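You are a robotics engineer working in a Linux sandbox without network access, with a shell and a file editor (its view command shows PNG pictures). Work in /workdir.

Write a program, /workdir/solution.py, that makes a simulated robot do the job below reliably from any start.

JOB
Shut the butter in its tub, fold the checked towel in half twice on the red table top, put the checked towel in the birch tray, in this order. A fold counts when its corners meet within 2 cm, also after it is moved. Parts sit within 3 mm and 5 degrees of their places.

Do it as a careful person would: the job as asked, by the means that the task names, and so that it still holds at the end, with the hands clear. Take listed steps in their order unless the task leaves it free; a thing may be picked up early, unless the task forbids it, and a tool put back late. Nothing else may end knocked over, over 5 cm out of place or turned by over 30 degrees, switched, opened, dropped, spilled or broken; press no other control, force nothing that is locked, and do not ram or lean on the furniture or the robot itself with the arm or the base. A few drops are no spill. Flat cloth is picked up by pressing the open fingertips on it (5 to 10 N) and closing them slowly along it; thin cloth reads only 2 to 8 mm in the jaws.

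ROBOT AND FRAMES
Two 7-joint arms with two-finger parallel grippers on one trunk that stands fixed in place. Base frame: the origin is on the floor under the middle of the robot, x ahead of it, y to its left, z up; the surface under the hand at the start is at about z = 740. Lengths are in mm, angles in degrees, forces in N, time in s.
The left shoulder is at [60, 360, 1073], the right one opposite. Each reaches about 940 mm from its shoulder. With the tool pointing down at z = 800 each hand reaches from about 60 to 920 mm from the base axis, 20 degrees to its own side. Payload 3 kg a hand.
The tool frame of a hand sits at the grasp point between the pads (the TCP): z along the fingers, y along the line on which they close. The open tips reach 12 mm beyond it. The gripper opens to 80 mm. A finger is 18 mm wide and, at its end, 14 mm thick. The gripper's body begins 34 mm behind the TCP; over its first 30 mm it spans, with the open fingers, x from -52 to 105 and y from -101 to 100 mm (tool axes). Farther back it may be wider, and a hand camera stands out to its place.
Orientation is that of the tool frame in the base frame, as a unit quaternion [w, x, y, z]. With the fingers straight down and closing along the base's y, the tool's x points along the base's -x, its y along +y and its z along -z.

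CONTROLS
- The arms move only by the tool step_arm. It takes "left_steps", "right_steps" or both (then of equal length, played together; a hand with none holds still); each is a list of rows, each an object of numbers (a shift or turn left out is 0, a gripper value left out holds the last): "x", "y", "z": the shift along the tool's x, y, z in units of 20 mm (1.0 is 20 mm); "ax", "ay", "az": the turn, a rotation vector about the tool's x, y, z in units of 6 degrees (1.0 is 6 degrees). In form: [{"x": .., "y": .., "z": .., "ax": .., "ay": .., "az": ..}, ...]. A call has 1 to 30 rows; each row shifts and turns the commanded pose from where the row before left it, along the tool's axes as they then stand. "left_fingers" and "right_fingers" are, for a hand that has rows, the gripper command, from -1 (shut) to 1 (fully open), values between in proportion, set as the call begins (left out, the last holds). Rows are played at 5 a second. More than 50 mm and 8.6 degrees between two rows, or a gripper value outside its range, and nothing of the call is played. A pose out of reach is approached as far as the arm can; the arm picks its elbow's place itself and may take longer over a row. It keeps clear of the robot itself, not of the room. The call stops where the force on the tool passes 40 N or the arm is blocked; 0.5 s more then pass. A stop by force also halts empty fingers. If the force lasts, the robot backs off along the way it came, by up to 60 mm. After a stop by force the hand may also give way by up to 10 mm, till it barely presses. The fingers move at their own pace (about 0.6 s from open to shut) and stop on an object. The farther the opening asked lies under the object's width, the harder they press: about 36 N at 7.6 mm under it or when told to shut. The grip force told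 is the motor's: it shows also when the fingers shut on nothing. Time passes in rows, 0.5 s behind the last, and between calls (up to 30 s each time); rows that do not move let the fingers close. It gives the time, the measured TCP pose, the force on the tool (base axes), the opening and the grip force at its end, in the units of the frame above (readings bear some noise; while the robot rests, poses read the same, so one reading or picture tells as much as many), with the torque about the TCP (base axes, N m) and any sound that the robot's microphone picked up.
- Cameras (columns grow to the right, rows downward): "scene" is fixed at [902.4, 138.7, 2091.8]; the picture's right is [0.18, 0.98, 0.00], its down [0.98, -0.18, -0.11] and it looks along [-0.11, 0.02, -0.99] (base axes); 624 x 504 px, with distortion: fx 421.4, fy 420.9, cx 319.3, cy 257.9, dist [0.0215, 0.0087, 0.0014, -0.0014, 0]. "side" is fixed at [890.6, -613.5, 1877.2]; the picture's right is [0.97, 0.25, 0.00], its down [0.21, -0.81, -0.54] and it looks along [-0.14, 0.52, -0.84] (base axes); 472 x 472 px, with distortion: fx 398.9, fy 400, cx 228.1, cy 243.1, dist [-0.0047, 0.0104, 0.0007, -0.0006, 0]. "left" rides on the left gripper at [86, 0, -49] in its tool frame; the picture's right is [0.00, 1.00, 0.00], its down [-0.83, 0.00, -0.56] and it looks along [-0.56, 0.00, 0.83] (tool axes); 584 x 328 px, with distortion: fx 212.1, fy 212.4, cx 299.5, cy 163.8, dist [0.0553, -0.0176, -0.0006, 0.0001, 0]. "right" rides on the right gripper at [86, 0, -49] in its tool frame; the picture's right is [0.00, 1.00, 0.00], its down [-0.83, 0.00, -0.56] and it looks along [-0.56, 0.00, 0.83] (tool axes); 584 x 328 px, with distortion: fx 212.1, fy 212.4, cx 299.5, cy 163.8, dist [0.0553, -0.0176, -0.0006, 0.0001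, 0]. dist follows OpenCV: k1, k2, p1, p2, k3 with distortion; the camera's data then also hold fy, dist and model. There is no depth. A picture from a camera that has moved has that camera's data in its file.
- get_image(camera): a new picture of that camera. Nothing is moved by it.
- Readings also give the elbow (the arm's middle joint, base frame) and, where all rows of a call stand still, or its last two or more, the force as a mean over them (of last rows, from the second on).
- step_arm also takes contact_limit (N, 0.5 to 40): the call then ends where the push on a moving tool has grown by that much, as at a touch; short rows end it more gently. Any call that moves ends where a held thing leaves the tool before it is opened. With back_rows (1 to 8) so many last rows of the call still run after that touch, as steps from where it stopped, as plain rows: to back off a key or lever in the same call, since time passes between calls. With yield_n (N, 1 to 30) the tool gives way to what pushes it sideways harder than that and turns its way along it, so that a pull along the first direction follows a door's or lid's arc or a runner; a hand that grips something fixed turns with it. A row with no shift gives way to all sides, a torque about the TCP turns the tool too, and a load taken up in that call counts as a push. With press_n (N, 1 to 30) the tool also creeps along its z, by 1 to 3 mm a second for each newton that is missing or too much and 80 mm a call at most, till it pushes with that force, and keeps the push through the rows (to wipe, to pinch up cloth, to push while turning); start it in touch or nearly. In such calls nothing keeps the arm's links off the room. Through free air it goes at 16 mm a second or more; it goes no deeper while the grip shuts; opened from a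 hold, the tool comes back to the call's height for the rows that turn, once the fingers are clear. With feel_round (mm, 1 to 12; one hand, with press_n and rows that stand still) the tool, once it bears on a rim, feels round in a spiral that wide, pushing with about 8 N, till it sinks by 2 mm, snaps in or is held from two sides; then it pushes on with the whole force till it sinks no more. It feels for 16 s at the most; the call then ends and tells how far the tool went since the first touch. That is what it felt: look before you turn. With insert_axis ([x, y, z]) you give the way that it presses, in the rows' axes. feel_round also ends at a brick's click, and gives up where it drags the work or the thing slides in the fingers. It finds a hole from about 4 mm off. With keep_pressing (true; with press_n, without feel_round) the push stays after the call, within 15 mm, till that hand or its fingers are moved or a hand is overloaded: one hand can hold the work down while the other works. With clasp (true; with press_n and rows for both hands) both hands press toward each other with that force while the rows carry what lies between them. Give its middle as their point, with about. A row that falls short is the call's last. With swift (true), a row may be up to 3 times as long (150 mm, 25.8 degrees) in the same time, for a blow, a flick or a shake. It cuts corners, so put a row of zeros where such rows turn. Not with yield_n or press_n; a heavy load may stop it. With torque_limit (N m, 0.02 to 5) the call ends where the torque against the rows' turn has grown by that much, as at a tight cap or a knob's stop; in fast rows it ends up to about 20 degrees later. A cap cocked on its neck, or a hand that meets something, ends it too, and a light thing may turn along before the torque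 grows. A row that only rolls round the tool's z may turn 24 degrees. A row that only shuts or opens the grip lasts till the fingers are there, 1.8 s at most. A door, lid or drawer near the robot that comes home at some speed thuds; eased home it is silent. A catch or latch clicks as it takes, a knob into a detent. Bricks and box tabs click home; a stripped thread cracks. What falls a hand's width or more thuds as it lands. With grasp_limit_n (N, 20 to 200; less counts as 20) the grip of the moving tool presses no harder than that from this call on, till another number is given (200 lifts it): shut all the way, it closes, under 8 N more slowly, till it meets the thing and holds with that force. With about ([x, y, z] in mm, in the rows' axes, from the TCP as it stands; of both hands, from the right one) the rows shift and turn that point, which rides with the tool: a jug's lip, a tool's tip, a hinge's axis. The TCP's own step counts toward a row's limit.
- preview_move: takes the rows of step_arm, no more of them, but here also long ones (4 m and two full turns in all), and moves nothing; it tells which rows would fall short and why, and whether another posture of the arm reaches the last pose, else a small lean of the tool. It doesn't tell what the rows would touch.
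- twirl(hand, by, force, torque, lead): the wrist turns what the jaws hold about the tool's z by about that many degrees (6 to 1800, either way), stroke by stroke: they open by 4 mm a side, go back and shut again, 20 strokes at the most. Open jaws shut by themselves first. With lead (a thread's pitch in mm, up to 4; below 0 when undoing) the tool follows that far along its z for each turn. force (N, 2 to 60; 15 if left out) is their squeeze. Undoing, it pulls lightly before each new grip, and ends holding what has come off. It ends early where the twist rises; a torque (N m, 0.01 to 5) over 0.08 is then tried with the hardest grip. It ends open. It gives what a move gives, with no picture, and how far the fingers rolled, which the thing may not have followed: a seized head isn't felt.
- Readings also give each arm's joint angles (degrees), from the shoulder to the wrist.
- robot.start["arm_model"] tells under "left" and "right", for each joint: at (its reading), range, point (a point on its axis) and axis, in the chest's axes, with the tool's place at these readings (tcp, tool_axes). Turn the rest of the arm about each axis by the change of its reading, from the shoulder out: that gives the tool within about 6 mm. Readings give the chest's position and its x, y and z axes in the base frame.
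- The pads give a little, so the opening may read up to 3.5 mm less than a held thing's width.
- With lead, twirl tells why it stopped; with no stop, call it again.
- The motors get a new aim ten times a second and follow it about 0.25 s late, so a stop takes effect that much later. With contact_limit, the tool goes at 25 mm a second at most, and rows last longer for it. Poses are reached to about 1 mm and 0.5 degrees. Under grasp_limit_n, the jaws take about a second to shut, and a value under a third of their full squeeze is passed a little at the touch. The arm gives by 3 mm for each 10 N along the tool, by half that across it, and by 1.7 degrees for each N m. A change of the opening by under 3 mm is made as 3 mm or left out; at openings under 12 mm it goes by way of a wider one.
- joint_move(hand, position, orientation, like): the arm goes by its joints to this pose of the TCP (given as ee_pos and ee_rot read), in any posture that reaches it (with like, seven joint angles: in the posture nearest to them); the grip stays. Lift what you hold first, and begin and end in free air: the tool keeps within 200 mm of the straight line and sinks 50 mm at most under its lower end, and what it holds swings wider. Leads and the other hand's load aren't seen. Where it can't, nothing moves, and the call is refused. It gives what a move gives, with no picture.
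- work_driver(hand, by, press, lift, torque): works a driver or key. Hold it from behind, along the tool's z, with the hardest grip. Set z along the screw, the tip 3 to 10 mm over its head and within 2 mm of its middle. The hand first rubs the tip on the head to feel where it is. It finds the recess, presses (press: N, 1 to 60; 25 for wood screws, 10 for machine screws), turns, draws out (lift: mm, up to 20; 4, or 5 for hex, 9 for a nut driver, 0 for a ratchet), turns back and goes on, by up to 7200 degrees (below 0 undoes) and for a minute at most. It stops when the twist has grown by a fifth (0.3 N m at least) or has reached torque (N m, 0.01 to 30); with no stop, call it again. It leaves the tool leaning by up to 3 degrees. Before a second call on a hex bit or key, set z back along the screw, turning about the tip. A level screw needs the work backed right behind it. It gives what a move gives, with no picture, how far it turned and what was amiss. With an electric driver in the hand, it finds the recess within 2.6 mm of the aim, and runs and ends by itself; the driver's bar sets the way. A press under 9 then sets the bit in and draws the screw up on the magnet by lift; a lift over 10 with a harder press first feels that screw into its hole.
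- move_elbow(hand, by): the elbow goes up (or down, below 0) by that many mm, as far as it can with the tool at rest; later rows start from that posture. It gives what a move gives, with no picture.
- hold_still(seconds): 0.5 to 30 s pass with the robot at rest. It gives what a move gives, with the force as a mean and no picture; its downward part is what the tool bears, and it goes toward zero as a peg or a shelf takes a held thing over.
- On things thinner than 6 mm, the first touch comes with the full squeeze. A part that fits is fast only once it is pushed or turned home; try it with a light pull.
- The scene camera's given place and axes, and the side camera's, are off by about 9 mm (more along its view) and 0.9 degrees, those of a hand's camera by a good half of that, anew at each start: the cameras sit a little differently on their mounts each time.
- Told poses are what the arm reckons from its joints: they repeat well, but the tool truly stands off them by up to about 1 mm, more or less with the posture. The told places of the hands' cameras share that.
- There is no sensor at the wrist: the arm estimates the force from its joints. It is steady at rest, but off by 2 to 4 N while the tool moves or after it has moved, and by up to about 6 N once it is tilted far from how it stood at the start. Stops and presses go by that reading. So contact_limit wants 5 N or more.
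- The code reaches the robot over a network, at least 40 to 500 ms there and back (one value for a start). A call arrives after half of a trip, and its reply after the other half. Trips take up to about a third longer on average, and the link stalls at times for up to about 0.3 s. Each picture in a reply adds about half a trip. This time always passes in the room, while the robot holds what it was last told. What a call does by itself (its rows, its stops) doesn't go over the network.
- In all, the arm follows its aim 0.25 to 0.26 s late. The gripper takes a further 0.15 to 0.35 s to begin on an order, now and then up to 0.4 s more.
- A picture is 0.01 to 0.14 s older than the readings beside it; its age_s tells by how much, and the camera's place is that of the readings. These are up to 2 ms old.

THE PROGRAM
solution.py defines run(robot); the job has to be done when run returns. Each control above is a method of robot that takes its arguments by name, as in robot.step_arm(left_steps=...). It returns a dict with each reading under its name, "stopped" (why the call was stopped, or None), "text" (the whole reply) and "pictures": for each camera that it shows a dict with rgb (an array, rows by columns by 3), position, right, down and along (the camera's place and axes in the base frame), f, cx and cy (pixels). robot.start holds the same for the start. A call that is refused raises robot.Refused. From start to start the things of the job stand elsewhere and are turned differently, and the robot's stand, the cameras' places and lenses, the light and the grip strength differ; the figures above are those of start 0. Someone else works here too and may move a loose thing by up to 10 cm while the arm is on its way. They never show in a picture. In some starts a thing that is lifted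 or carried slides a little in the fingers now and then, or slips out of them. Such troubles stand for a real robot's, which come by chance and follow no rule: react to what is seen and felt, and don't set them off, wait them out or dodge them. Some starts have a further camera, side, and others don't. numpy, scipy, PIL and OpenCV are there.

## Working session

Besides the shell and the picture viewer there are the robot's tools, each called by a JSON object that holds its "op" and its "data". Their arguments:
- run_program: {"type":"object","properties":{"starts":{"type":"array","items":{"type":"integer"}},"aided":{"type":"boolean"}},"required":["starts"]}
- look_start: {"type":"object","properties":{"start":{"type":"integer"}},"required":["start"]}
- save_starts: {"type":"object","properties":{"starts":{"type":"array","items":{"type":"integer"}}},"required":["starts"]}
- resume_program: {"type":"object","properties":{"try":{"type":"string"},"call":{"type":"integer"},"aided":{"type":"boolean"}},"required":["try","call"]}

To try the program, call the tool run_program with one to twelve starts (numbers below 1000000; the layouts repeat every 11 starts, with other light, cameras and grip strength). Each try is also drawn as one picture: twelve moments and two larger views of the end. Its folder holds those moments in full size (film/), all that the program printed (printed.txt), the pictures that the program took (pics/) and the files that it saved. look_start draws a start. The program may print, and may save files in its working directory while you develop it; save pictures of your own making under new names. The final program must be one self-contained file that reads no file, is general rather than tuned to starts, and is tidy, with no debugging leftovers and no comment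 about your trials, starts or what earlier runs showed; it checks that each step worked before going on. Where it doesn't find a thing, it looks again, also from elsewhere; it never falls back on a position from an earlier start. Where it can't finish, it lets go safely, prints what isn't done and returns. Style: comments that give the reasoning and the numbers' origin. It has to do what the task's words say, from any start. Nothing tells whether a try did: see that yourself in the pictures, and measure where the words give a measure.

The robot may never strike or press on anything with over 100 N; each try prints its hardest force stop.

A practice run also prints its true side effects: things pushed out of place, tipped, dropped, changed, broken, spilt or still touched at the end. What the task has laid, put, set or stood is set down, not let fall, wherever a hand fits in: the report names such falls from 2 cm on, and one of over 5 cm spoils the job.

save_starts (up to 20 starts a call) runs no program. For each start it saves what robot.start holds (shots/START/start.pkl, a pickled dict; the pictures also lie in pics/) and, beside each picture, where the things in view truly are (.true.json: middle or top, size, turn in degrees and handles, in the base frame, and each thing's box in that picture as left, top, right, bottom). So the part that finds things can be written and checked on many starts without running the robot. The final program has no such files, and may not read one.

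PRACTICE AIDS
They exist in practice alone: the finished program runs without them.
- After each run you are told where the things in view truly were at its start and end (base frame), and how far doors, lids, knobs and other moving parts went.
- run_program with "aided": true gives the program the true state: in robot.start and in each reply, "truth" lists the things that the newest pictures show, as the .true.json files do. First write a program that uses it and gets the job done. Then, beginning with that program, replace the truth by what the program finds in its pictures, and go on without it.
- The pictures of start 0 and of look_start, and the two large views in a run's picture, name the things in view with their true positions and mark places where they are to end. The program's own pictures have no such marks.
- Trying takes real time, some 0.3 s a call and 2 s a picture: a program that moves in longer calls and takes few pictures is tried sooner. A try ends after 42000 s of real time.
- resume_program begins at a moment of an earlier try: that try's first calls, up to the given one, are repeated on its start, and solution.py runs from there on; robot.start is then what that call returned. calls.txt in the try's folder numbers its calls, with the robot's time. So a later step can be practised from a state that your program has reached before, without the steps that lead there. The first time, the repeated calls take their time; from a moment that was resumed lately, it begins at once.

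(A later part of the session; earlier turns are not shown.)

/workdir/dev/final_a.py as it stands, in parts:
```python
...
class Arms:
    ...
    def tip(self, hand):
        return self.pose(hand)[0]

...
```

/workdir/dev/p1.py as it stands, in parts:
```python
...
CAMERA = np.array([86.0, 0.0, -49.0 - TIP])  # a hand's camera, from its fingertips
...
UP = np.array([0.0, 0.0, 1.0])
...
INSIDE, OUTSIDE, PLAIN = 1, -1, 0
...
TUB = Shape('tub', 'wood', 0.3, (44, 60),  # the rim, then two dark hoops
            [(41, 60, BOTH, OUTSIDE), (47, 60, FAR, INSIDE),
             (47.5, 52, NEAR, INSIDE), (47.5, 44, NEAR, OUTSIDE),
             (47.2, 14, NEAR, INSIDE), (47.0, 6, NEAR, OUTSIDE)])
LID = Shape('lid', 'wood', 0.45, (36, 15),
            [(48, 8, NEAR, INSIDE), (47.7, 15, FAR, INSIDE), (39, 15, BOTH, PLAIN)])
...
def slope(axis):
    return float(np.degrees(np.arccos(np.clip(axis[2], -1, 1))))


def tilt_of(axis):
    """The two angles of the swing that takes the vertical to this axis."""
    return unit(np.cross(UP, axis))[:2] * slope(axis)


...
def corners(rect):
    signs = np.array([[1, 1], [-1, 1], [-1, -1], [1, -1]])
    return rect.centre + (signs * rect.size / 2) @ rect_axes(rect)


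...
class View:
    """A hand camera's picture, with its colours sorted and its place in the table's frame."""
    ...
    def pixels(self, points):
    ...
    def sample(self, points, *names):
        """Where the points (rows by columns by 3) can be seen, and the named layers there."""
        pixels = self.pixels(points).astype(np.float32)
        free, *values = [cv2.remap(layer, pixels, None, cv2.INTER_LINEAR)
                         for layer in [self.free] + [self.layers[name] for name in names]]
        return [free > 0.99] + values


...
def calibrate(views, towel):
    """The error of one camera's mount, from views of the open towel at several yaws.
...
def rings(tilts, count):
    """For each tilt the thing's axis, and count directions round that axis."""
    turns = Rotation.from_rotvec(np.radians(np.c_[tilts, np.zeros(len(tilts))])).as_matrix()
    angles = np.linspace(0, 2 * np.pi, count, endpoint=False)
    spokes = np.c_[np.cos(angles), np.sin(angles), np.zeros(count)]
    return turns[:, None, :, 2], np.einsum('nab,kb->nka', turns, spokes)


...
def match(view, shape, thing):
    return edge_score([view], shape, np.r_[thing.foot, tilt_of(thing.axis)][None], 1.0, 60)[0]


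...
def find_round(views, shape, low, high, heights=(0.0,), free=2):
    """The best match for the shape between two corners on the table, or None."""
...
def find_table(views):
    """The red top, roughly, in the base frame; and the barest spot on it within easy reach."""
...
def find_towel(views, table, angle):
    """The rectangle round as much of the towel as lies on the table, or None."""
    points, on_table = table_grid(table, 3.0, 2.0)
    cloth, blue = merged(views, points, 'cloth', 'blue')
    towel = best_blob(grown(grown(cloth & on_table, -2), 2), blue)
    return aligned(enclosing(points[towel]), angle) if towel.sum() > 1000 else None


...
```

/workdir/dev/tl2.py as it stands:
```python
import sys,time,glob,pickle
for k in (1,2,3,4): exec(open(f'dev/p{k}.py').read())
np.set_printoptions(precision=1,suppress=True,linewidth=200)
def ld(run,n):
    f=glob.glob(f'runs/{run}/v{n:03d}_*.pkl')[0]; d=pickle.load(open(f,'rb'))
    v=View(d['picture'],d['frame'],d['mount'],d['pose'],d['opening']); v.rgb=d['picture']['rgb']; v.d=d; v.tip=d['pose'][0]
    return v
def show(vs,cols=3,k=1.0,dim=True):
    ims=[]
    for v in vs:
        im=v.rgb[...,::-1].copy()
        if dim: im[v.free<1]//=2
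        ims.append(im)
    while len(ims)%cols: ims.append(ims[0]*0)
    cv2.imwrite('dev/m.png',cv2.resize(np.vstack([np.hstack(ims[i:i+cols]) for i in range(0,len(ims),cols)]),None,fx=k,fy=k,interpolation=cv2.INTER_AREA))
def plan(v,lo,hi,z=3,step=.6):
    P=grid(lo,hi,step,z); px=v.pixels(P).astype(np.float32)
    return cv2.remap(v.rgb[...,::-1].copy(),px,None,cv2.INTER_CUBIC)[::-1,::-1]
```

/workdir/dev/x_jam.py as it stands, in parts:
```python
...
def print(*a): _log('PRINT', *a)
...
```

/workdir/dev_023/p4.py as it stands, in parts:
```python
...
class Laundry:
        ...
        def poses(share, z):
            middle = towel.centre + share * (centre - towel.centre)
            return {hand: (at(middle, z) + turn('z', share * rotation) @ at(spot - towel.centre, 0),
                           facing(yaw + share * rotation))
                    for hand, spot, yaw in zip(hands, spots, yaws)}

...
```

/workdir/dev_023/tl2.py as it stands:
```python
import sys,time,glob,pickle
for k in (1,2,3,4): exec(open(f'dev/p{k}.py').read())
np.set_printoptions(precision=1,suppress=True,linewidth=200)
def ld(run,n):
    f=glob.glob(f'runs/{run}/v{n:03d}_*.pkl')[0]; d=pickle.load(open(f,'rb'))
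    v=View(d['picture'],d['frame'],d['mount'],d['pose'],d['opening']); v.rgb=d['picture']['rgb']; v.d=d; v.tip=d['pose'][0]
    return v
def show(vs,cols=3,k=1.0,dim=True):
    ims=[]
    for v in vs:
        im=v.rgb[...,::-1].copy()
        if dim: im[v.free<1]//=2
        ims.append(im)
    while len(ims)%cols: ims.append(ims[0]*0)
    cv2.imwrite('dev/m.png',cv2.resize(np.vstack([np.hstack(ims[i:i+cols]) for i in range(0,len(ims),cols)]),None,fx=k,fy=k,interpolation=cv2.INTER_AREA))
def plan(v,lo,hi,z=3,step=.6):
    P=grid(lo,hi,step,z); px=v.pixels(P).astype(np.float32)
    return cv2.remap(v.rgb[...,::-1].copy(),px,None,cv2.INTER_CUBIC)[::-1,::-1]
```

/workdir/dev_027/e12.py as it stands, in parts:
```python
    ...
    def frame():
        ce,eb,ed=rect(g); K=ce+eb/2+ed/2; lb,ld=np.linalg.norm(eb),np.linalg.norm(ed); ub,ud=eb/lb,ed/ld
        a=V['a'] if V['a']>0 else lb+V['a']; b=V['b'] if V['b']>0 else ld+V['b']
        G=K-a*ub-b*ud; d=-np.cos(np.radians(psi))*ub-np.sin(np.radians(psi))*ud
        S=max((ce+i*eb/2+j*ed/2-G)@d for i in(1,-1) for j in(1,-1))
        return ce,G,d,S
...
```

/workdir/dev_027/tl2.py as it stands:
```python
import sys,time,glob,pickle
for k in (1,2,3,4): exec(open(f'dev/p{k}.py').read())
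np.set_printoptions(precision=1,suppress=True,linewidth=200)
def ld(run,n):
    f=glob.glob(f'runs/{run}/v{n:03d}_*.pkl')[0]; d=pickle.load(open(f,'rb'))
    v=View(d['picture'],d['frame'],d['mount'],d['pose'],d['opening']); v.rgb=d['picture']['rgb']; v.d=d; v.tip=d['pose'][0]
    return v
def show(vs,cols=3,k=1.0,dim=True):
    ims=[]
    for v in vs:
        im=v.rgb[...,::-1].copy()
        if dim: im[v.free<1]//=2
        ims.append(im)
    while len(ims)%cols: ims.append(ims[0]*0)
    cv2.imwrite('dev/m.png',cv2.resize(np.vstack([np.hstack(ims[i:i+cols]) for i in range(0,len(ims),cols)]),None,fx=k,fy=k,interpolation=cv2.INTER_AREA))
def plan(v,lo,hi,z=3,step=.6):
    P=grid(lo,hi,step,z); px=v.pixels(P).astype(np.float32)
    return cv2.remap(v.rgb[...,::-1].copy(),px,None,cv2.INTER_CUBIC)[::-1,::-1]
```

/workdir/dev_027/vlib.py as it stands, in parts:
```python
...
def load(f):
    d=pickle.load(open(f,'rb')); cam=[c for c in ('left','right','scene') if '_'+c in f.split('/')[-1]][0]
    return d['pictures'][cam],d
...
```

```bash
cd /workdir; cat > dev/off.py <<'E'
"""views rebuilt from a clean run's pictures"""
exec(open('dev/tl2.py').read())
import json
from PIL import Image
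def pic(run,n):
    f=glob.glob(f'runs/{run}/pics/{n:03d}_*.json')[0]; d=json.load(open(f)); d['rgb']=np.array(Image.open(f[:-5]+'.png').convert('RGB')); return d
def mk(run,n,frame,mount,opening):
    d=pic(run,n); A=np.column_stack([d[k] for k in('right','down','along')])
    C=np.array([[0,1,0],[-0.83,0,-0.56],[-0.56,0,0.83]]).T; C/=np.linalg.norm(C,axis=0)
    T=A@C.T; tip=np.array(d['position'])-T@CAMERA
    v=View(d,frame,mount,((tip-frame[0])@frame[1],frame[1].T@T),opening); v.rgb=d['rgb']; return v
E
cat > dev/t11.py <<'E'
exec(open('dev/off.py').read())
run='030_start107'; F=(UP*740,np.eye(3))
vs=[mk(run,n,F,None,80) for n in (2,3,6,7)]
table,_=find_table(vs); towel=find_towel(vs,table,0)
m=calibrate([mk(run,n,F,None,80) for n in (15,18,22,25,29)],towel); print(m)
pickle.dump(m,open('dev/m107.pkl','wb'))
tub=find_round([mk(run,n,F,m,66) for n in (84,87)],TUB,(820,330),(900,410),[0],2); print(tub)
for n in (112,116,121,132):
    v=mk(run,n,F,m,80); r=find_round([v],LID,corners(table).min(0),corners(table).max(0),[0,25,55]); print(n,r)
vs=[mk(run,n,F,m,66) for n in (125,127)]
r=find_round(vs,LID,(820,330),(900,410),[55],5); print(r,slope(r.axis),[match(v,LID,r) for v in vs])
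def draw(v,r,k=3):
    im=cv2.resize(v.rgb[...,::-1].copy(),None,fx=k,fy=k,interpolation=cv2.INTER_CUBIC)
    ax,sp=rings(tilt_of(r.axis)[None],40)
    for rad,h in ((48,8),(47.7,15),(13.5,38)):
        for p in v.pixels(r.foot+ax[0]*h+sp[0]*rad): cv2.circle(im,tuple(((p+.5)*k).astype(int)),1,(0,255,0),-1)
    c=(v.pixels(r.foot+UP*15)*k).astype(int); return im[max(c[1]-270,0):c[1]+270,c[0]-300:c[0]+300]
pale=lambda v,r,k=3:(lambda c:cv2.cvtColor(cv2.resize(np.clip((v.layers['pale']-5)*100,0,255).astype(np.uint8),None,fx=k,fy=k,interpolation=cv2.INTER_CUBIC),cv2.COLOR_GRAY2BGR)[max(c[1]-270,0):c[1]+270,c[0]-300:c[0]+300])((v.pixels(r.foot+UP*15)*k).astype(int))
cv2.imwrite('dev/m.png',np.vstack([np.hstack([draw(v,r) for v in vs]),np.hstack([pale(v,r) for v in vs])]))
E
python3 dev/t11.py
```

```text
[ 1.8  2.6  5.2 -0.1  0.3 -0.6]
Round(foot=array([859., 368.,   0.]), axis=array([0., 0., 1.]), score=0.586852886279424)
112 Round(foot=array([888.8, 373.5,  25. ]), axis=array([0., 0., 1.]), score=0.44358596007029216)
116 Round(foot=array([ 600.8, -300. ,    0. ]), axis=array([0., 0., 1.]), score=0.18629890364227872)
121 Round(foot=array([854.8, 366. ,  55. ]), axis=array([0., 0., 1.]), score=0.5453765551249187)
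132 Round(foot=array([ 794.2, -267.5,   25. ]), axis=array([0., 0., 1.]), score=0.18841252326965333)
Round(foot=array([850.6, 365.6,  58.7]), axis=array([ 0.1, -0. ,  1. ]), score=0.4773207267125448) 7.509369147937798 [np.float64(0.4587998072306315), np.float64(0.5043313503265381)]
```

View /workdir/dev/m.png

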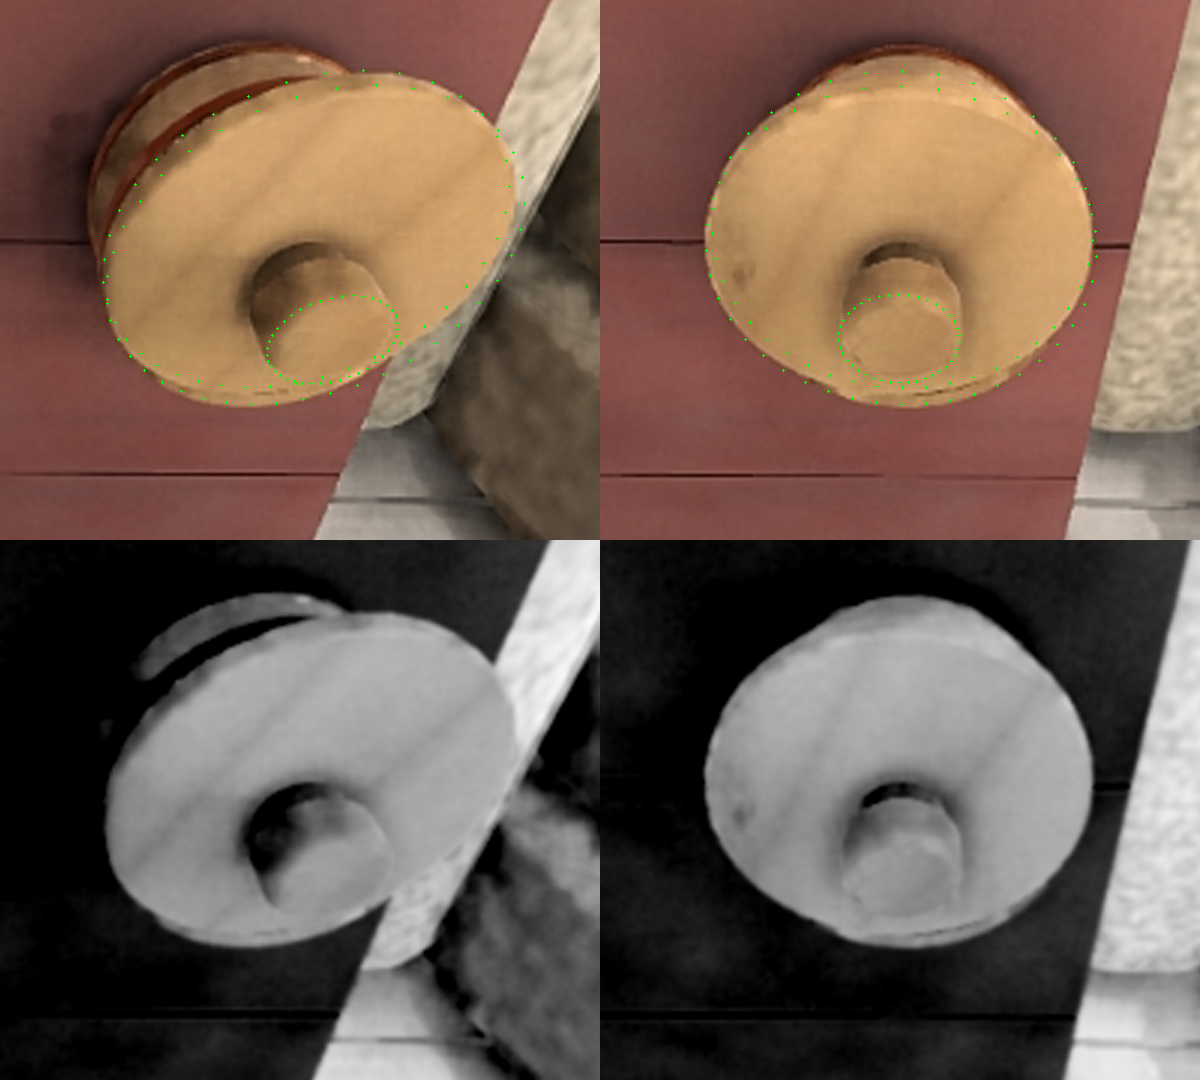

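```bash
cd /workdir; for r in $(ls runs | cut -d_ -f1 | sort -u); do echo -n "$r:$(ls -d runs/${r}_* | wc -l)/$(ls runs/${r}_*/v*.pkl 2>/dev/null | wc -l) "; done; echo; grep -h "inspect lid" runs/02[4-9]*/log.txt | awk '{print}' | python3 -c "
import sys,re
T=[];B=[]
for l in sys.stdin:
    m=re.search(r'lid \[([^\]]*)\] sc ([\d.]+) tilt ([\d.]+)',l)
    if not m: print(l.strip()); continue
    z=float(m.group(1).split()[2]); (T if z>30 else B).append(float(m.group(2)))
    if float(m.group(3))>5: print(l.strip())
print('on tub',sorted(T)); print('table',sorted(B))
"; python3 - <<'E'
import pickle,glob
d=pickle.load(open(sorted(glob.glob('/workdir/runs/029*/v04*.pkl'))[0],'rb'))
for t in d['truth']: print({k:v for k,v in t.items() if k not in('own_corners',)})
E
```

```text
002:1/0 003:1/0 004:4/0 005:6/0 006:4/0 007:1/0 008:1/0 009:1/0 010:6/0 011:1/0 012:1/0 013:1/0 014:12/0 015:12/0 016:12/0 017:12/0 018:12/0 019:3/0 020:8/0 021:3/254 022:3/234 023:10/803 024:1/10 025:1/0 026:1/17 027:12/905 028:12/888 029:8/528 030:12/0 
on tub [0.58, 0.6, 0.62, 0.63, 0.64, 0.65, 0.65, 0.67, 0.67, 0.7, 0.7, 0.7, 0.72, 0.76]
table [0.8, 0.81, 0.83, 0.83, 0.84, 0.84, 0.84, 0.84, 0.84, 0.85, 0.85, 0.85, 0.86, 0.86, 0.86, 0.88, 0.88]
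{'name': 'butter tub', 'centre': [851.0, 370.0, 770.0], 'size': [94.0, 94.0, 60.0], 'yaw': -109.0, 'tilt': 0, 'foot_top_z': [740.0, 800.0]}
{'name': 'fluted butter pat', 'centre': [590.0, 354.0, 766.0], 'size': [45.0, 45.0, 36.0], 'yaw': -101.0, 'tilt': 0, 'foot_top_z': [748.0, 784.0]}
{'name': 'butter tub lid', 'centre': [724.0, 372.0, 759.0], 'size': [96.0, 96.0, 38.0], 'yaw': -87.0, 'tilt': 0, 'foot_top_z': [740.0, 778.0]}
{'name': 'checked towel', 'centre': [683.0, -1.0, 741.0], 'corners': [[837.0, 228.0, 741.0], [520.0, 225.0, 741.0], [529.0, -232.0, 741.0], [846.0, -223.0, 741.0]], 'top_z': 746.0, 'lies_open': 1.0}
{'name': 'red table top', 'top': [820.0, -55.0, 740.0], 'size': [1000.0, 610.0], 'yaw': -90.0}
{'name': 'birch tray', 'top': [769.0, -416.0, 745.0], 'size': [222.0, 292.0], 'yaw': -88.0}
{'name': 'round butter board', 'centre': [590.0, 354.0, 744.0], 'size': [84.0, 84.0, 8.0], 'yaw': -101.0, 'tilt': 0, 'foot_top_z': [740.0, 748.0]}
{'name': 'birch tray', 'centre': [769.0, -416.0, 754.0], 'size': [235.0, 305.0, 28.0], 'yaw': -88.0, 'tilt': 0, 'foot_top_z': [740.0, 768.0]}
```

```bash
cd /workdir; cat > dev/t12.py <<'E'
exec(open('dev/tl2.py').read())
import re,os
_es=edge_score
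def es2(views, shape, poses, blur, count):
    axis, spokes = rings(poses[:, 3:], count)
    total, seen, due, flaws = np.zeros((4, len(poses)))
    for view in views:
        for radius, height, half, step in shape.circles:
            points = poses[:, None, :3] + axis * height + spokes * radius
            sight = view.place - points
            shown = half * (spokes * sight).sum(-1) >= 0
            pixel = np.linalg.norm(sight, axis=-1, keepdims=True) / view.focal[0]
            span = spokes * (5.0 if step == PLAIN else np.maximum(1.3 * pixel, blur))
            free_in, inner, wi = view.sample(points - span, 'pale','wood')
            free_out, outer, wo = view.sample(points + span, 'pale','wood')
            free = shown & free_in & free_out
            edge = np.tanh(inner - outer) * free
            if step == PLAIN:
                flaws += np.abs(edge).sum(1)
            else:
                total += np.where(wi-wo>0.3,np.abs(edge),edge).sum(1)
                seen += free.sum(1)
                due += shown.sum(1)
    return (total - flaws) / np.maximum(seen, np.maximum(0.55 * due, 0.3 * count * len(views)))
def T(v,name):
    for t in v.d['truth'] or []:
        if t['name']==name and 'foot_top_z' in t: o,ax=v.d['frame']; return (np.array([*t['centre'][:2],t['foot_top_z'][0]])-o)@ax
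if __name__=='__main__':
  for run in sorted(os.listdir('runs')):
    if run[:3] not in('027','028'): continue
    L=open(f'runs/{run}/log.txt').read(); out=[]
    for m in re.finditer(r'\[(\d+) \d+s\] inspect (\w+) \[([^\]]*)\]',L):
        n=int(m.group(1)); foot=np.array(list(map(float,m.group(3).split())))
        fs=sorted(int(f.split('/v')[1][:3]) for f in glob.glob(f'runs/{run}/v*.pkl')); fs=[f for f in fs if f<=n][-2:]
        vs=[ld(run,f) for f in fs]; s=''
        for edge_score in (_es,es2):
            r=find_round(vs,LID,foot[:2]-40,foot[:2]+40,[55 if m.group(2)=='tub' else foot[2]],5)
            s+=' %.2f'%(min(match(v,LID,r) for v in vs) if r else 0)
        out.append(f'{m.group(2)}{int(foot[2]>30)}'+s)
    print(run,' | '.join(out),flush=True)
E
time python3 dev/t12.py
```

```text
027_start21 tub0 -0.10 -0.10 | butter0 -0.12 -0.12 | tub0 -0.12 -0.12 | lid0 0.86 0.86 | lid0 0.86 0.86 | lid0 0.88 0.88 | lid1 0.55 0.59 | lid1 0.55 0.59 | lid1 0.52 0.55
027_start22 tub0 -0.12 -0.12 | butter0 -0.06 -0.06 | tub0 -0.10 -0.10 | tub0 -0.10 -0.11 | butter0 -0.04 -0.04 | tub0 -0.14 -0.16 | lid0 0.85 0.85 | lid1 0.51 0.58
027_start30 tub0 -0.14 -0.14 | butter0 -0.05 -0.05 | tub0 -0.19 -0.19 | lid0 0.84 0.84 | lid1 0.50 0.50
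027_start48 tub0 -0.18 -0.18 | butter0 0.04 0.04 | tub0 -0.14 -0.14 | lid0 0.84 0.84 | lid1 0.76 0.76
027_start49 tub0 -0.07 -0.07 | butter0 -0.05 -0.05 | tub0 -0.04 -0.14 | lid0 0.83 0.83 | lid0 0.79 0.79 | lid1 0.54 0.61
027_start50 tub0 -0.10 -0.10 | butter0 -0.06 -0.06 | tub0 -0.09 -0.09 | tub0 -0.23 -0.09 | butter0 -0.03 -0.03 | tub0 -0.17 -0.17 | lid0 0.84 0.84 | lid1 0.60 0.67
027_start51 tub0 -0.14 -0.14 | butter0 -0.03 -0.03 | tub0 -0.21 -0.17 | lid0 0.88 0.88 | lid1 0.54 0.61
027_start52 tub0 -0.11 -0.12 | butter0 0.00 0.00 | tub0 -0.17 -0.06 | lid0 0.81 0.81 | lid1 0.49 0.49
027_start53 tub0 -0.13 -0.13 | butter0 -0.06 -0.06 | tub0 -0.20 -0.20 | lid0 0.83 0.83 | lid1 0.67 0.67
027_start56 tub0 -0.15 -0.15 | butter0 -0.02 -0.02 | tub0 -0.17 -0.17 | lid0 0.84 0.84 | lid1 0.70 0.70
027_start57 tub0 -0.09 -0.09 | butter0 -0.01 -0.01 | tub0 -0.16 -0.16 | lid0 0.84 0.84 | lid1 0.68 0.68
027_start58 tub0 -0.05 -0.05 | butter0 -0.06 -0.06 | tub0 -0.15 -0.15 | lid0 0.83 0.83 | lid0 0.81 0.81 | lid0 0.82 0.82 | lid1 0.71 0.71
028_start21 
028_start22 
028_start30 
028_start48 
028_start49 
028_start50 
028_start51 
028_start52 
028_start53 
028_start56 
028_start57 
028_start58 
real	1m8.270s
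user	1m8.186s
sys	0m0.140s
```

```bash
cd /workdir; cat > dev/t13.py <<'E'
exec(open('dev/t12.py').read().split("if __name__")[0])
for run in sorted(os.listdir('runs')):
    if run[:3] not in('027',): continue
    L=open(f'runs/{run}/log.txt').read(); out=[]
    n0=int(re.search(r'\[(\d+) \d+s\] PRINT Done: put the butter',L).group(1)); n1=int(re.search(r'\[(\d+) \d+s\] PRINT Done: shut',L).group(1))
    fs=sorted(int(f.split('/v')[1][:3]) for f in glob.glob(f'runs/{run}/v*.pkl'))
    for n in [f for f in fs if n0<f<n1+12]:
        v=ld(run,n); b=T(v,'round butter board'); l=T(v,'butter tub lid'); t=T(v,'butter tub')
        s=f'{n} z{v.tip[2]:.0f}'
        if v.tip[2]>250:
            for nm,p in (('board',b),('lid',l)):
                if p is None: continue
                r=find_round([v],LID,p[:2]-50,p[:2]+50,[0,25,55]); s+=f' {nm} %.2f'%(r.score if r else 0)
            out.append(s)
        elif b is not None and 100<v.tip[2] and n-2 in fs:
            vs=[ld(run,n-2),v]; r=find_round(vs,LID,b[:2]-40,b[:2]+40,[0],5)
            if r: out.append(s+' closeboard %.2f z %.0f'%(min(match(v,LID,r) for v in vs),r.foot[2]))
    print(run,' | '.join(out),flush=True)
E
time python3 dev/t13.py
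```

```text
027_start21 81 z281 board -0.04 lid 0.85 | 93 z280 board -0.01 lid 0.87 | 110 z280 board -0.02 lid 0.86 | 142 z280 board -0.02 lid 0.63 | 175 z280 board -0.02 lid 0.59 | 188 z280 board -0.04 lid 0.59 | 189 z280 board 0.00 lid 0.00 | 192 z281 board -0.02 lid 0.58 | 195 z279 board 0.00 lid 0.00 | 196 z280 board 0.05 lid 0.29
027_start22 132 z280 board 0.06 lid 0.84 | 149 z280 board 0.03 lid 0.67 | 162 z281 board 0.04 lid 0.72 | 163 z279 board 0.00 lid 0.00 | 166 z278 board 0.00 lid 0.00 | 167 z279 board 0.28 lid 0.17
027_start30 81 z281 board -0.01 lid 0.84 | 113 z281 board -0.03 lid 0.57 | 114 z280 board 0.00 lid 0.00 | 117 z279 board 0.00 lid 0.00 | 118 z279 board 0.17 lid 0.17
027_start48 76 z280 board -0.04 lid 0.85 | 107 z280 board -0.07 lid 0.64 | 108 z280 board 0.00 lid 0.00 | 111 z278 board 0.00 lid 0.00 | 112 z279 board 0.14 lid 0.26
027_start49 75 z279 board -0.03 lid 0.84 | 87 z280 board -0.05 lid 0.81 | 118 z280 board -0.05 lid 0.53 | 119 z280 board 0.00 lid 0.00 | 122 z280 board 0.00 lid 0.00 | 123 z279 board 0.12 lid 0.25
027_start50 143 z280 board -0.01 lid 0.87 | 148 z110 closeboard -0.04 z -1 | 175 z280 board -0.04 lid 0.53 | 178 z279 board 0.00 lid 0.00 | 179 z280 board 0.22 lid 0.22
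027_start51 78 z281 board 0.05 lid 0.89 | 109 z281 board 0.05 lid 0.63 | 110 z280 board 0.00 lid 0.00 | 113 z280 board 0.00 lid 0.00 | 114 z280 board 0.30 lid 0.13
027_start52 76 z280 board -0.14 lid 0.82 | 108 z280 board -0.02 lid 0.53 | 109 z280 board 0.00 lid 0.00 | 112 z279 board 0.00 lid 0.00 | 113 z279 board 0.06 lid 0.25
027_start53 77 z281 board -0.03 lid 0.85 | 108 z280 board -0.05 lid 0.66 | 109 z280 board 0.00 lid 0.00 | 112 z280 board 0.00 lid 0.00 | 113 z281 board 0.17 lid 0.20
027_start56 87 z280 board -0.02 lid 0.88 | 118 z280 board -0.00 lid 0.61 | 119 z280 board 0.00 lid 0.00 | 122 z279 board 0.00 lid 0.00 | 123 z280 board 0.20 lid 0.14
027_start57 76 z280 board -0.07 lid 0.89 | 107 z281 board -0.04 lid 0.62 | 108 z280 board 0.00 lid 0.00 | 111 z280 board 0.00 lid 0.00 | 112 z280 board 0.18 lid 0.28
027_start58 75 z279 board -0.04 lid 0.85 | 90 z280 board -0.03 lid 0.86 | 105 z280 board -0.03 lid 0.86 | 136 z281 board -0.07 lid 0.55 | 137 z280 board 0.00 lid 0.00 | 140 z281 board 0.00 lid 0.00 | 141 z280 board 0.10 lid 0.32
real	0m14.247s
user	0m14.166s
sys	0m0.168s
```

```bash
cd /workdir; mkdir -p dev_030 && cp dev/p[1-4].py dev/dbg.py dev_030/; cat dev/ed.py; cat dev/x_jam.py | head -40; cat dev/sum.py; cat dev/t2.py
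```

```text
def sub(f,a,b):
    s=open(f).read(); assert s.count(a)==1,(f,a,s.count(a)); open(f,'w').write(s.replace(a,b))
def between(f,a,b,new):
    s=open(f).read(); i=s.index(a); j=s.index(b,i); open(f,'w').write(s[:i]+new+s[j:])

# ---- experiment: repeat the second fold's grip
_cnt = dict(n=0)
_ge0 = Laundry.grip_edge
def _ge(self, ways, put_back):
    global OVERHANG
    arms = self.arms
    if self.layers != 2: return _ge0(self, ways, put_back)
    z = 1 + self.layers; hands = list(ways([]))
    def lower_finger(opening, *points):
        centre = opening / 2 * toward(FLAT_LEAN)
        arms.go(ways([tuple(point + centre) for point in points]), opening, step=10)
    arms.go(ways([(-65, 60), (-65, -10)]), opening=62)
    arms.look('right'); before = _tw()
    lower_finger(62, (-7, -40), (-6, -30), (-12, -17), (-18, -3))
    arms.look('right')
    lower_finger(40, (-14, -2))
    lower_finger(20, (-10, -2))
    lower_finger(0, (GRIP_X, z))
    arms.stay(hands, 3, 0)
    arms.look('right')
    _log('GRIP over', OVERHANG, [arms.opening(h) for h in hands], _tw(), 'before', before)
    _cnt['n'] += 1
    held = lambda: all(0.7 < arms.opening(h) < 6.5 for h in hands)
    if _cnt['n'] < 4 or not held():
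        OVERHANG = 35 if _cnt['n'] < 3 else 27
        arms.stay(hands, 3, 76)
        arms.go(ways([(-65, z), (-65, 60)]))
        self.slide_back()
        raise Setback('again')
    arms.load = Load('towel', held, put_back)
Laundry.grip_edge = _ge
def print(*a): _log('PRINT', *a)
def _run(robot):
    arms = Arms(robot)
    table = persist(arms, lambda: survey(arms))
    L = Laundry(arms, table)
    try:
        persist(arms, L.fold_once); _log('Done: fold the towel once')
        persist(arms, L.fold_again); _log('Done: fold it again')
import sys,glob,re,json,numpy as np
def cs(l): return np.array(json.loads(re.search(r'true (\[\[.*\]\])',l).group(1)))
def errs(c,k):
    D=lambda i,j:int(np.linalg.norm(c[i]-c[j]))
    return (D(0,1),D(3,2)) if k==1 else (D(0,1),D(3,2),D(0,3),D(1,2),max(D(0,2),D(1,3)))
for d in sorted(glob.glob(f'runs/{sys.argv[1]}_*'),key=lambda d:int(d.split('start')[1])):
    L=open(d+'/log.txt').read().splitlines(); out=[d.split('start')[1]]; last=None; n=0; grips=[]
    for l in L:
        if 'true [[' in l: last=cs(l)
        if '] slide' in l: n+=1
        if 'grip_edge' in l: grips=l.split('grip_edge')[1].strip()
        if 'close_on_butter' in l: out.append('b'+'/'.join(l.split()[-2:]))
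        if 'Done: fold the' in l: out.append(f'| s{n} {grips} F1 {errs(last,1)}'); n=0
        if 'Done: fold it' in l: out.append(f'| s{n} {grips} F2 {errs(last,2)}'); n=0
        if 'room_in_tray' in l: out.append(f"| s{n} {grips} T {errs(last,2)} room {l.split()[3]} rel {re.search(r'rel (.*?]) ',l).group(1)}"); n=0
    print(*out)
import sys,glob,re,json,numpy as np
np.set_printoptions(precision=0,suppress=True,linewidth=200)
def cs(l): return np.array(json.loads(re.search(r'true (\[\[.*\]\])',l).group(1)))
def hands(l): return np.array([[float(x) for x in m.split(',')] for m in re.findall(r'array\(\[(.*?)\]\)',l)])
rows={1:[],2:[]}
for d in sorted(glob.glob(f'runs/{sys.argv[1]}_*')):
    L=open(d+'/log.txt').read().splitlines()
    for i,l in enumerate(L):
        if '] far_side' in l:
            pre=[m for m in L[:i] if '  tr fold' in m][-1]; k=int(pre.split('tr fold')[1][0])
            post=[m for m in L[i:] if '  tr fold' in m][:3]
            c=cs(pre); lo=c[:,2]<20; far=float(re.search(r'far_side \[\s*([\d.]+)',l).group(1))
            bite=c[~lo,2].mean()-(hands(pre)[:,2].mean()-12)
            x=hands(post[0])[:,0].mean(); f0=c[lo,0].mean(); f1=cs(post[2])[lo,0].mean(); t=cs(post[2])[~lo,0].mean()
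            rows[k].append(f"{d[-7:]} far meas {far:.0f} true {f0:.0f} bite {bite:.0f} assumed {far-x+1.7:.0f} drag {f1-f0:.0f} top-x {t-x:.0f} err {t-f1:.0f}")
for k in rows: print(k); print('\n'.join(rows[k]))
```

```bash
cd /workdir; for r in 027 028 029; do echo RUN $r; grep -c "7 \* (self.layers" runs/${r}_*/solution.py | head -1; python3 dev/sum.py $r; python3 dev/t2.py $r | sed -n '/^2/,$p'; done 2>&1 | cut -c1-260
```

```text
RUN 027
runs/027_start21/solution.py:0
21 b43.0/1.8 | s2 [2.1, 1.8] F1 (8, 3) | s1 [2.8, 2.8] F2 (5, 2, 3, 8, 6)
22 b42.3/3.9 b42.0/3.8 | s2 [2.0, 2.0] F1 (2, 2) | s4 [2.8, 3.4] F2 (2, 3, 15, 17, 17) | s2 [4.5] T (3, 5, 10, 11, 10) room 14.6 rel [5.4 7.2]
30 b43.2/1.6 | s2 [2.0, 2.0] F1 (3, 3) | s1 [3.1, 3.1] F2 (2, 2, 3, 5, 5) | s2 [4.8] T (3, 5, 3, 9, 6) room 21.2 rel [-1.3  2.3]
48 b42.1/3.8 | s2 [2.0, 2.0] F1 (4, 3) | s1 [2.9, 2.9] F2 (3, 2, 4, 7, 6) | s2 [4.3] T (5, 4, 3, 8, 5) room 22.4 rel [-3.3  0.3]
49 b43.5/1.5 | s2 [2.0, 1.9] F1 (3, 3) | s1 [2.9, 2.9] F2 (2, 3, 3, 6, 5) | s2 [4.6] T (2, 4, 1, 7, 5) room 18.9 rel [-1.   5.7]
50 b41.9/4.8 b42.1/4.9 | s3 [2.1, 1.8] F1 (3, 2)
51 b43.3/2.0 | s2 [2.0, 2.0] F1 (6, 2) | s3 [2.7, 2.3] F2 (5, 1, 4, 3, 5) | s2 [4.3] T (6, 3, 7, 11, 10) room 23.9 rel [-1.8  1.8]
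52 b42.0/3.7 | s2 [2.0, 2.0] F1 (3, 3) | s5 [2.5, 2.5] F2 (3, 5, 2, 5, 6) | s2 [4.5] T (3, 5, 6, 14, 12) room 20.1 rel [-5.1  1.9]
53 b42.1/3.3 | s2 [2.1, 1.8] F1 (4, 3) | s1 [2.8, 3.0] F2 (4, 3, 1, 5, 5) | s2 [4.6] T (2, 5, 1, 8, 6) room 22.0 rel [2.7 4.5]
56 b40.3/3.5 | s2 [2.0, 2.0] F1 (3, 3) | s1 [2.9, 2.9] F2 (2, 2, 3, 6, 5) | s2 [4.6] T (2, 3, 5, 8, 8) room 24.5 rel [1.2 0.6]
57 b42.3/4.0 | s2 [1.9, 1.9] F1 (4, 5) | s1 [2.7, 2.7] F2 (3, 4, 6, 7, 8) | s2 [4.6] T (3, 4, 10, 16, 14) room 17.5 rel [-7.5  1.7]
58 b42.4/4.3 | s2 [2.0, 2.0] F1 (6, 2) | s1 [2.8, 2.8] F2 (3, 2, 3, 4, 5)
2
start21 far meas 265 true 260 bite 22 assumed 20 drag 14 top-x 31 err 4
start22 far meas 254 true 252 bite 31 assumed 19 drag 2 top-x 33 err 16
start30 far meas 263 true 259 bite 21 assumed 19 drag 16 top-x 31 err 2
start48 far meas 263 true 256 bite 21 assumed 19 drag 14 top-x 29 err 4
start49 far meas 263 true 260 bite 19 assumed 19 drag 14 top-x 30 err 2
start51 far meas 263 true 258 bite 16 assumed 15 drag 11 top-x 18 err -2
start52 far meas 267 true 264 bite 16 assumed 16 drag 7 top-x 16 err -2
start53 far meas 264 true 261 bite 23 assumed 22 drag 13 top-x 31 err 2
start56 far meas 264 true 262 bite 21 assumed 22 drag 12 top-x 32 err 2
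start57 far meas 267 true 266 bite 18 assumed 25 drag 12 top-x 28 err -6
start58 far meas 266 true 261 bite 21 assumed 20 drag 16 top-x 29 err -0
RUN 028
runs/028_start21/solution.py:1
21 | s2 [2.1, 1.8] F1 (9, 3) | s17 [2.1, 1.8] F2 (6, 4, 453, 451, 456)
22 | s2 [2.0, 2.0] F1 (3, 2) | s8 [2.0, 2.0] F2 (2, 11, 5, 16, 15)
30 | s2 [2.0, 2.0] F1 (3, 2) | s10 [2.0, 2.0] F2 (3, 7, 3, 8, 10)
48 | s2 [2.0, 2.0] F1 (6, 2) | s11 [2.0, 2.0] F2 (3, 3, 3, 4, 4)
49 | s2 [2.1, 1.9] F1 (4, 3) | s12 [2.1, 1.9] F2 (4, 8, 9, 16, 12)
50 | s2 [2.1, 1.8] F1 (4, 2) | s7 [2.1, 1.8] F2 (3, 2, 6, 7, 7)
51 | s2 [2.0, 1.6] F1 (4, 5) | s7 [2.0, 1.6] F2 (3, 4, 7, 8, 9)
52 | s2 [2.0, 2.0] F1 (5, 2) | s8 [2.0, 2.0] F2 (2, 2, 7, 8, 9)
53 | s2 [2.1, 1.8] F1 (3, 3) | s8 [2.1, 1.8] F2 (2, 3, 2, 5, 5)
56 | s2 [2.0, 2.0] F1 (3, 3) | s9 [2.0, 2.0] F2 (3, 7, 4, 7, 7)
57 | s2 [1.9, 2.0] F1 (3, 5) | s8 [1.9, 2.0] F2 (1, 4, 4, 6, 6)
58 | s2 [2.1, 2.0] F1 (7, 5) | s13 [2.1, 2.0] F2 (5, 4, 453, 452, 455)
2
start22 far meas 258 true 252 bite 28 assumed 23 drag 9 top-x 31 err 6
start30 far meas 258 true 258 bite 20 assumed 25 drag 14 top-x 34 err -2
start48 far meas 265 true 260 bite 20 assumed 22 drag 18 top-x 31 err -1
start49 far meas 257 true 253 bite 27 assumed 26 drag 2 top-x 32 err 10
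start50 far meas 266 true 260 bite 18 assumed 24 drag 10 top-x 21 err -6
start51 far meas 264 true 260 bite 14 assumed 22 drag 6 top-x 16 err -7
start52 far meas 267 true 264 bite 18 assumed 25 drag 9 top-x 22 err -7
start53 far meas 267 true 261 bite 21 assumed 23 drag 18 top-x 30 err -2
start56 far meas 262 true 259 bite 26 assumed 27 drag 6 top-x 33 err 4
start57 far meas 263 true 261 bite 16 assumed 25 drag 4 top-x 20 err -4
RUN 029
runs/029_start21/solution.py:1
Traceback (most recent call last):
  File "/workdir/dev/sum.py", line 9, in <module>
    if 'true [[' in l: last=cs(l)
                            ~~^^^
  File "/workdir/dev/sum.py", line 2, in cs
    def cs(l): return np.array(json.loads(re.search(r'true (\[\[.*\]\])',l).group(1)))
                               ~~~~~~~~~~^^^^^^^^^^^^^^^^^^^^^^^^^^^^^^^^^^^^^^^^^^^^
json.decoder.JSONDecodeError: Extra data: line 1 column 58 (char 57)
2
start21 far meas 264 true 256 bite 17 assumed 18 drag 12 top-x 20 err -1
start22 far meas 266 true 262 bite 21 assumed 24 drag 16 top-x 32 err -2
start30 far meas 264 true 259 bite 22 assumed 21 drag 16 top-x 30 err 1
start49 far meas 262 true 256 bite 22 assumed 23 drag 16 top-x 33 err 1
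start52 far meas 267 true 260 bite 14 assumed 20 drag 4 top-x 12 err -4
start53 far meas 267 true 262 bite 19 assumed 22 drag 10 top-x 21 err -5
start56 far meas 266 true 262 bite 18 assumed 22 drag 12 top-x 21 err -5
start58 far meas 265 true 258 bite 17 assumed 21 drag 12 top-x 20 err -4
```

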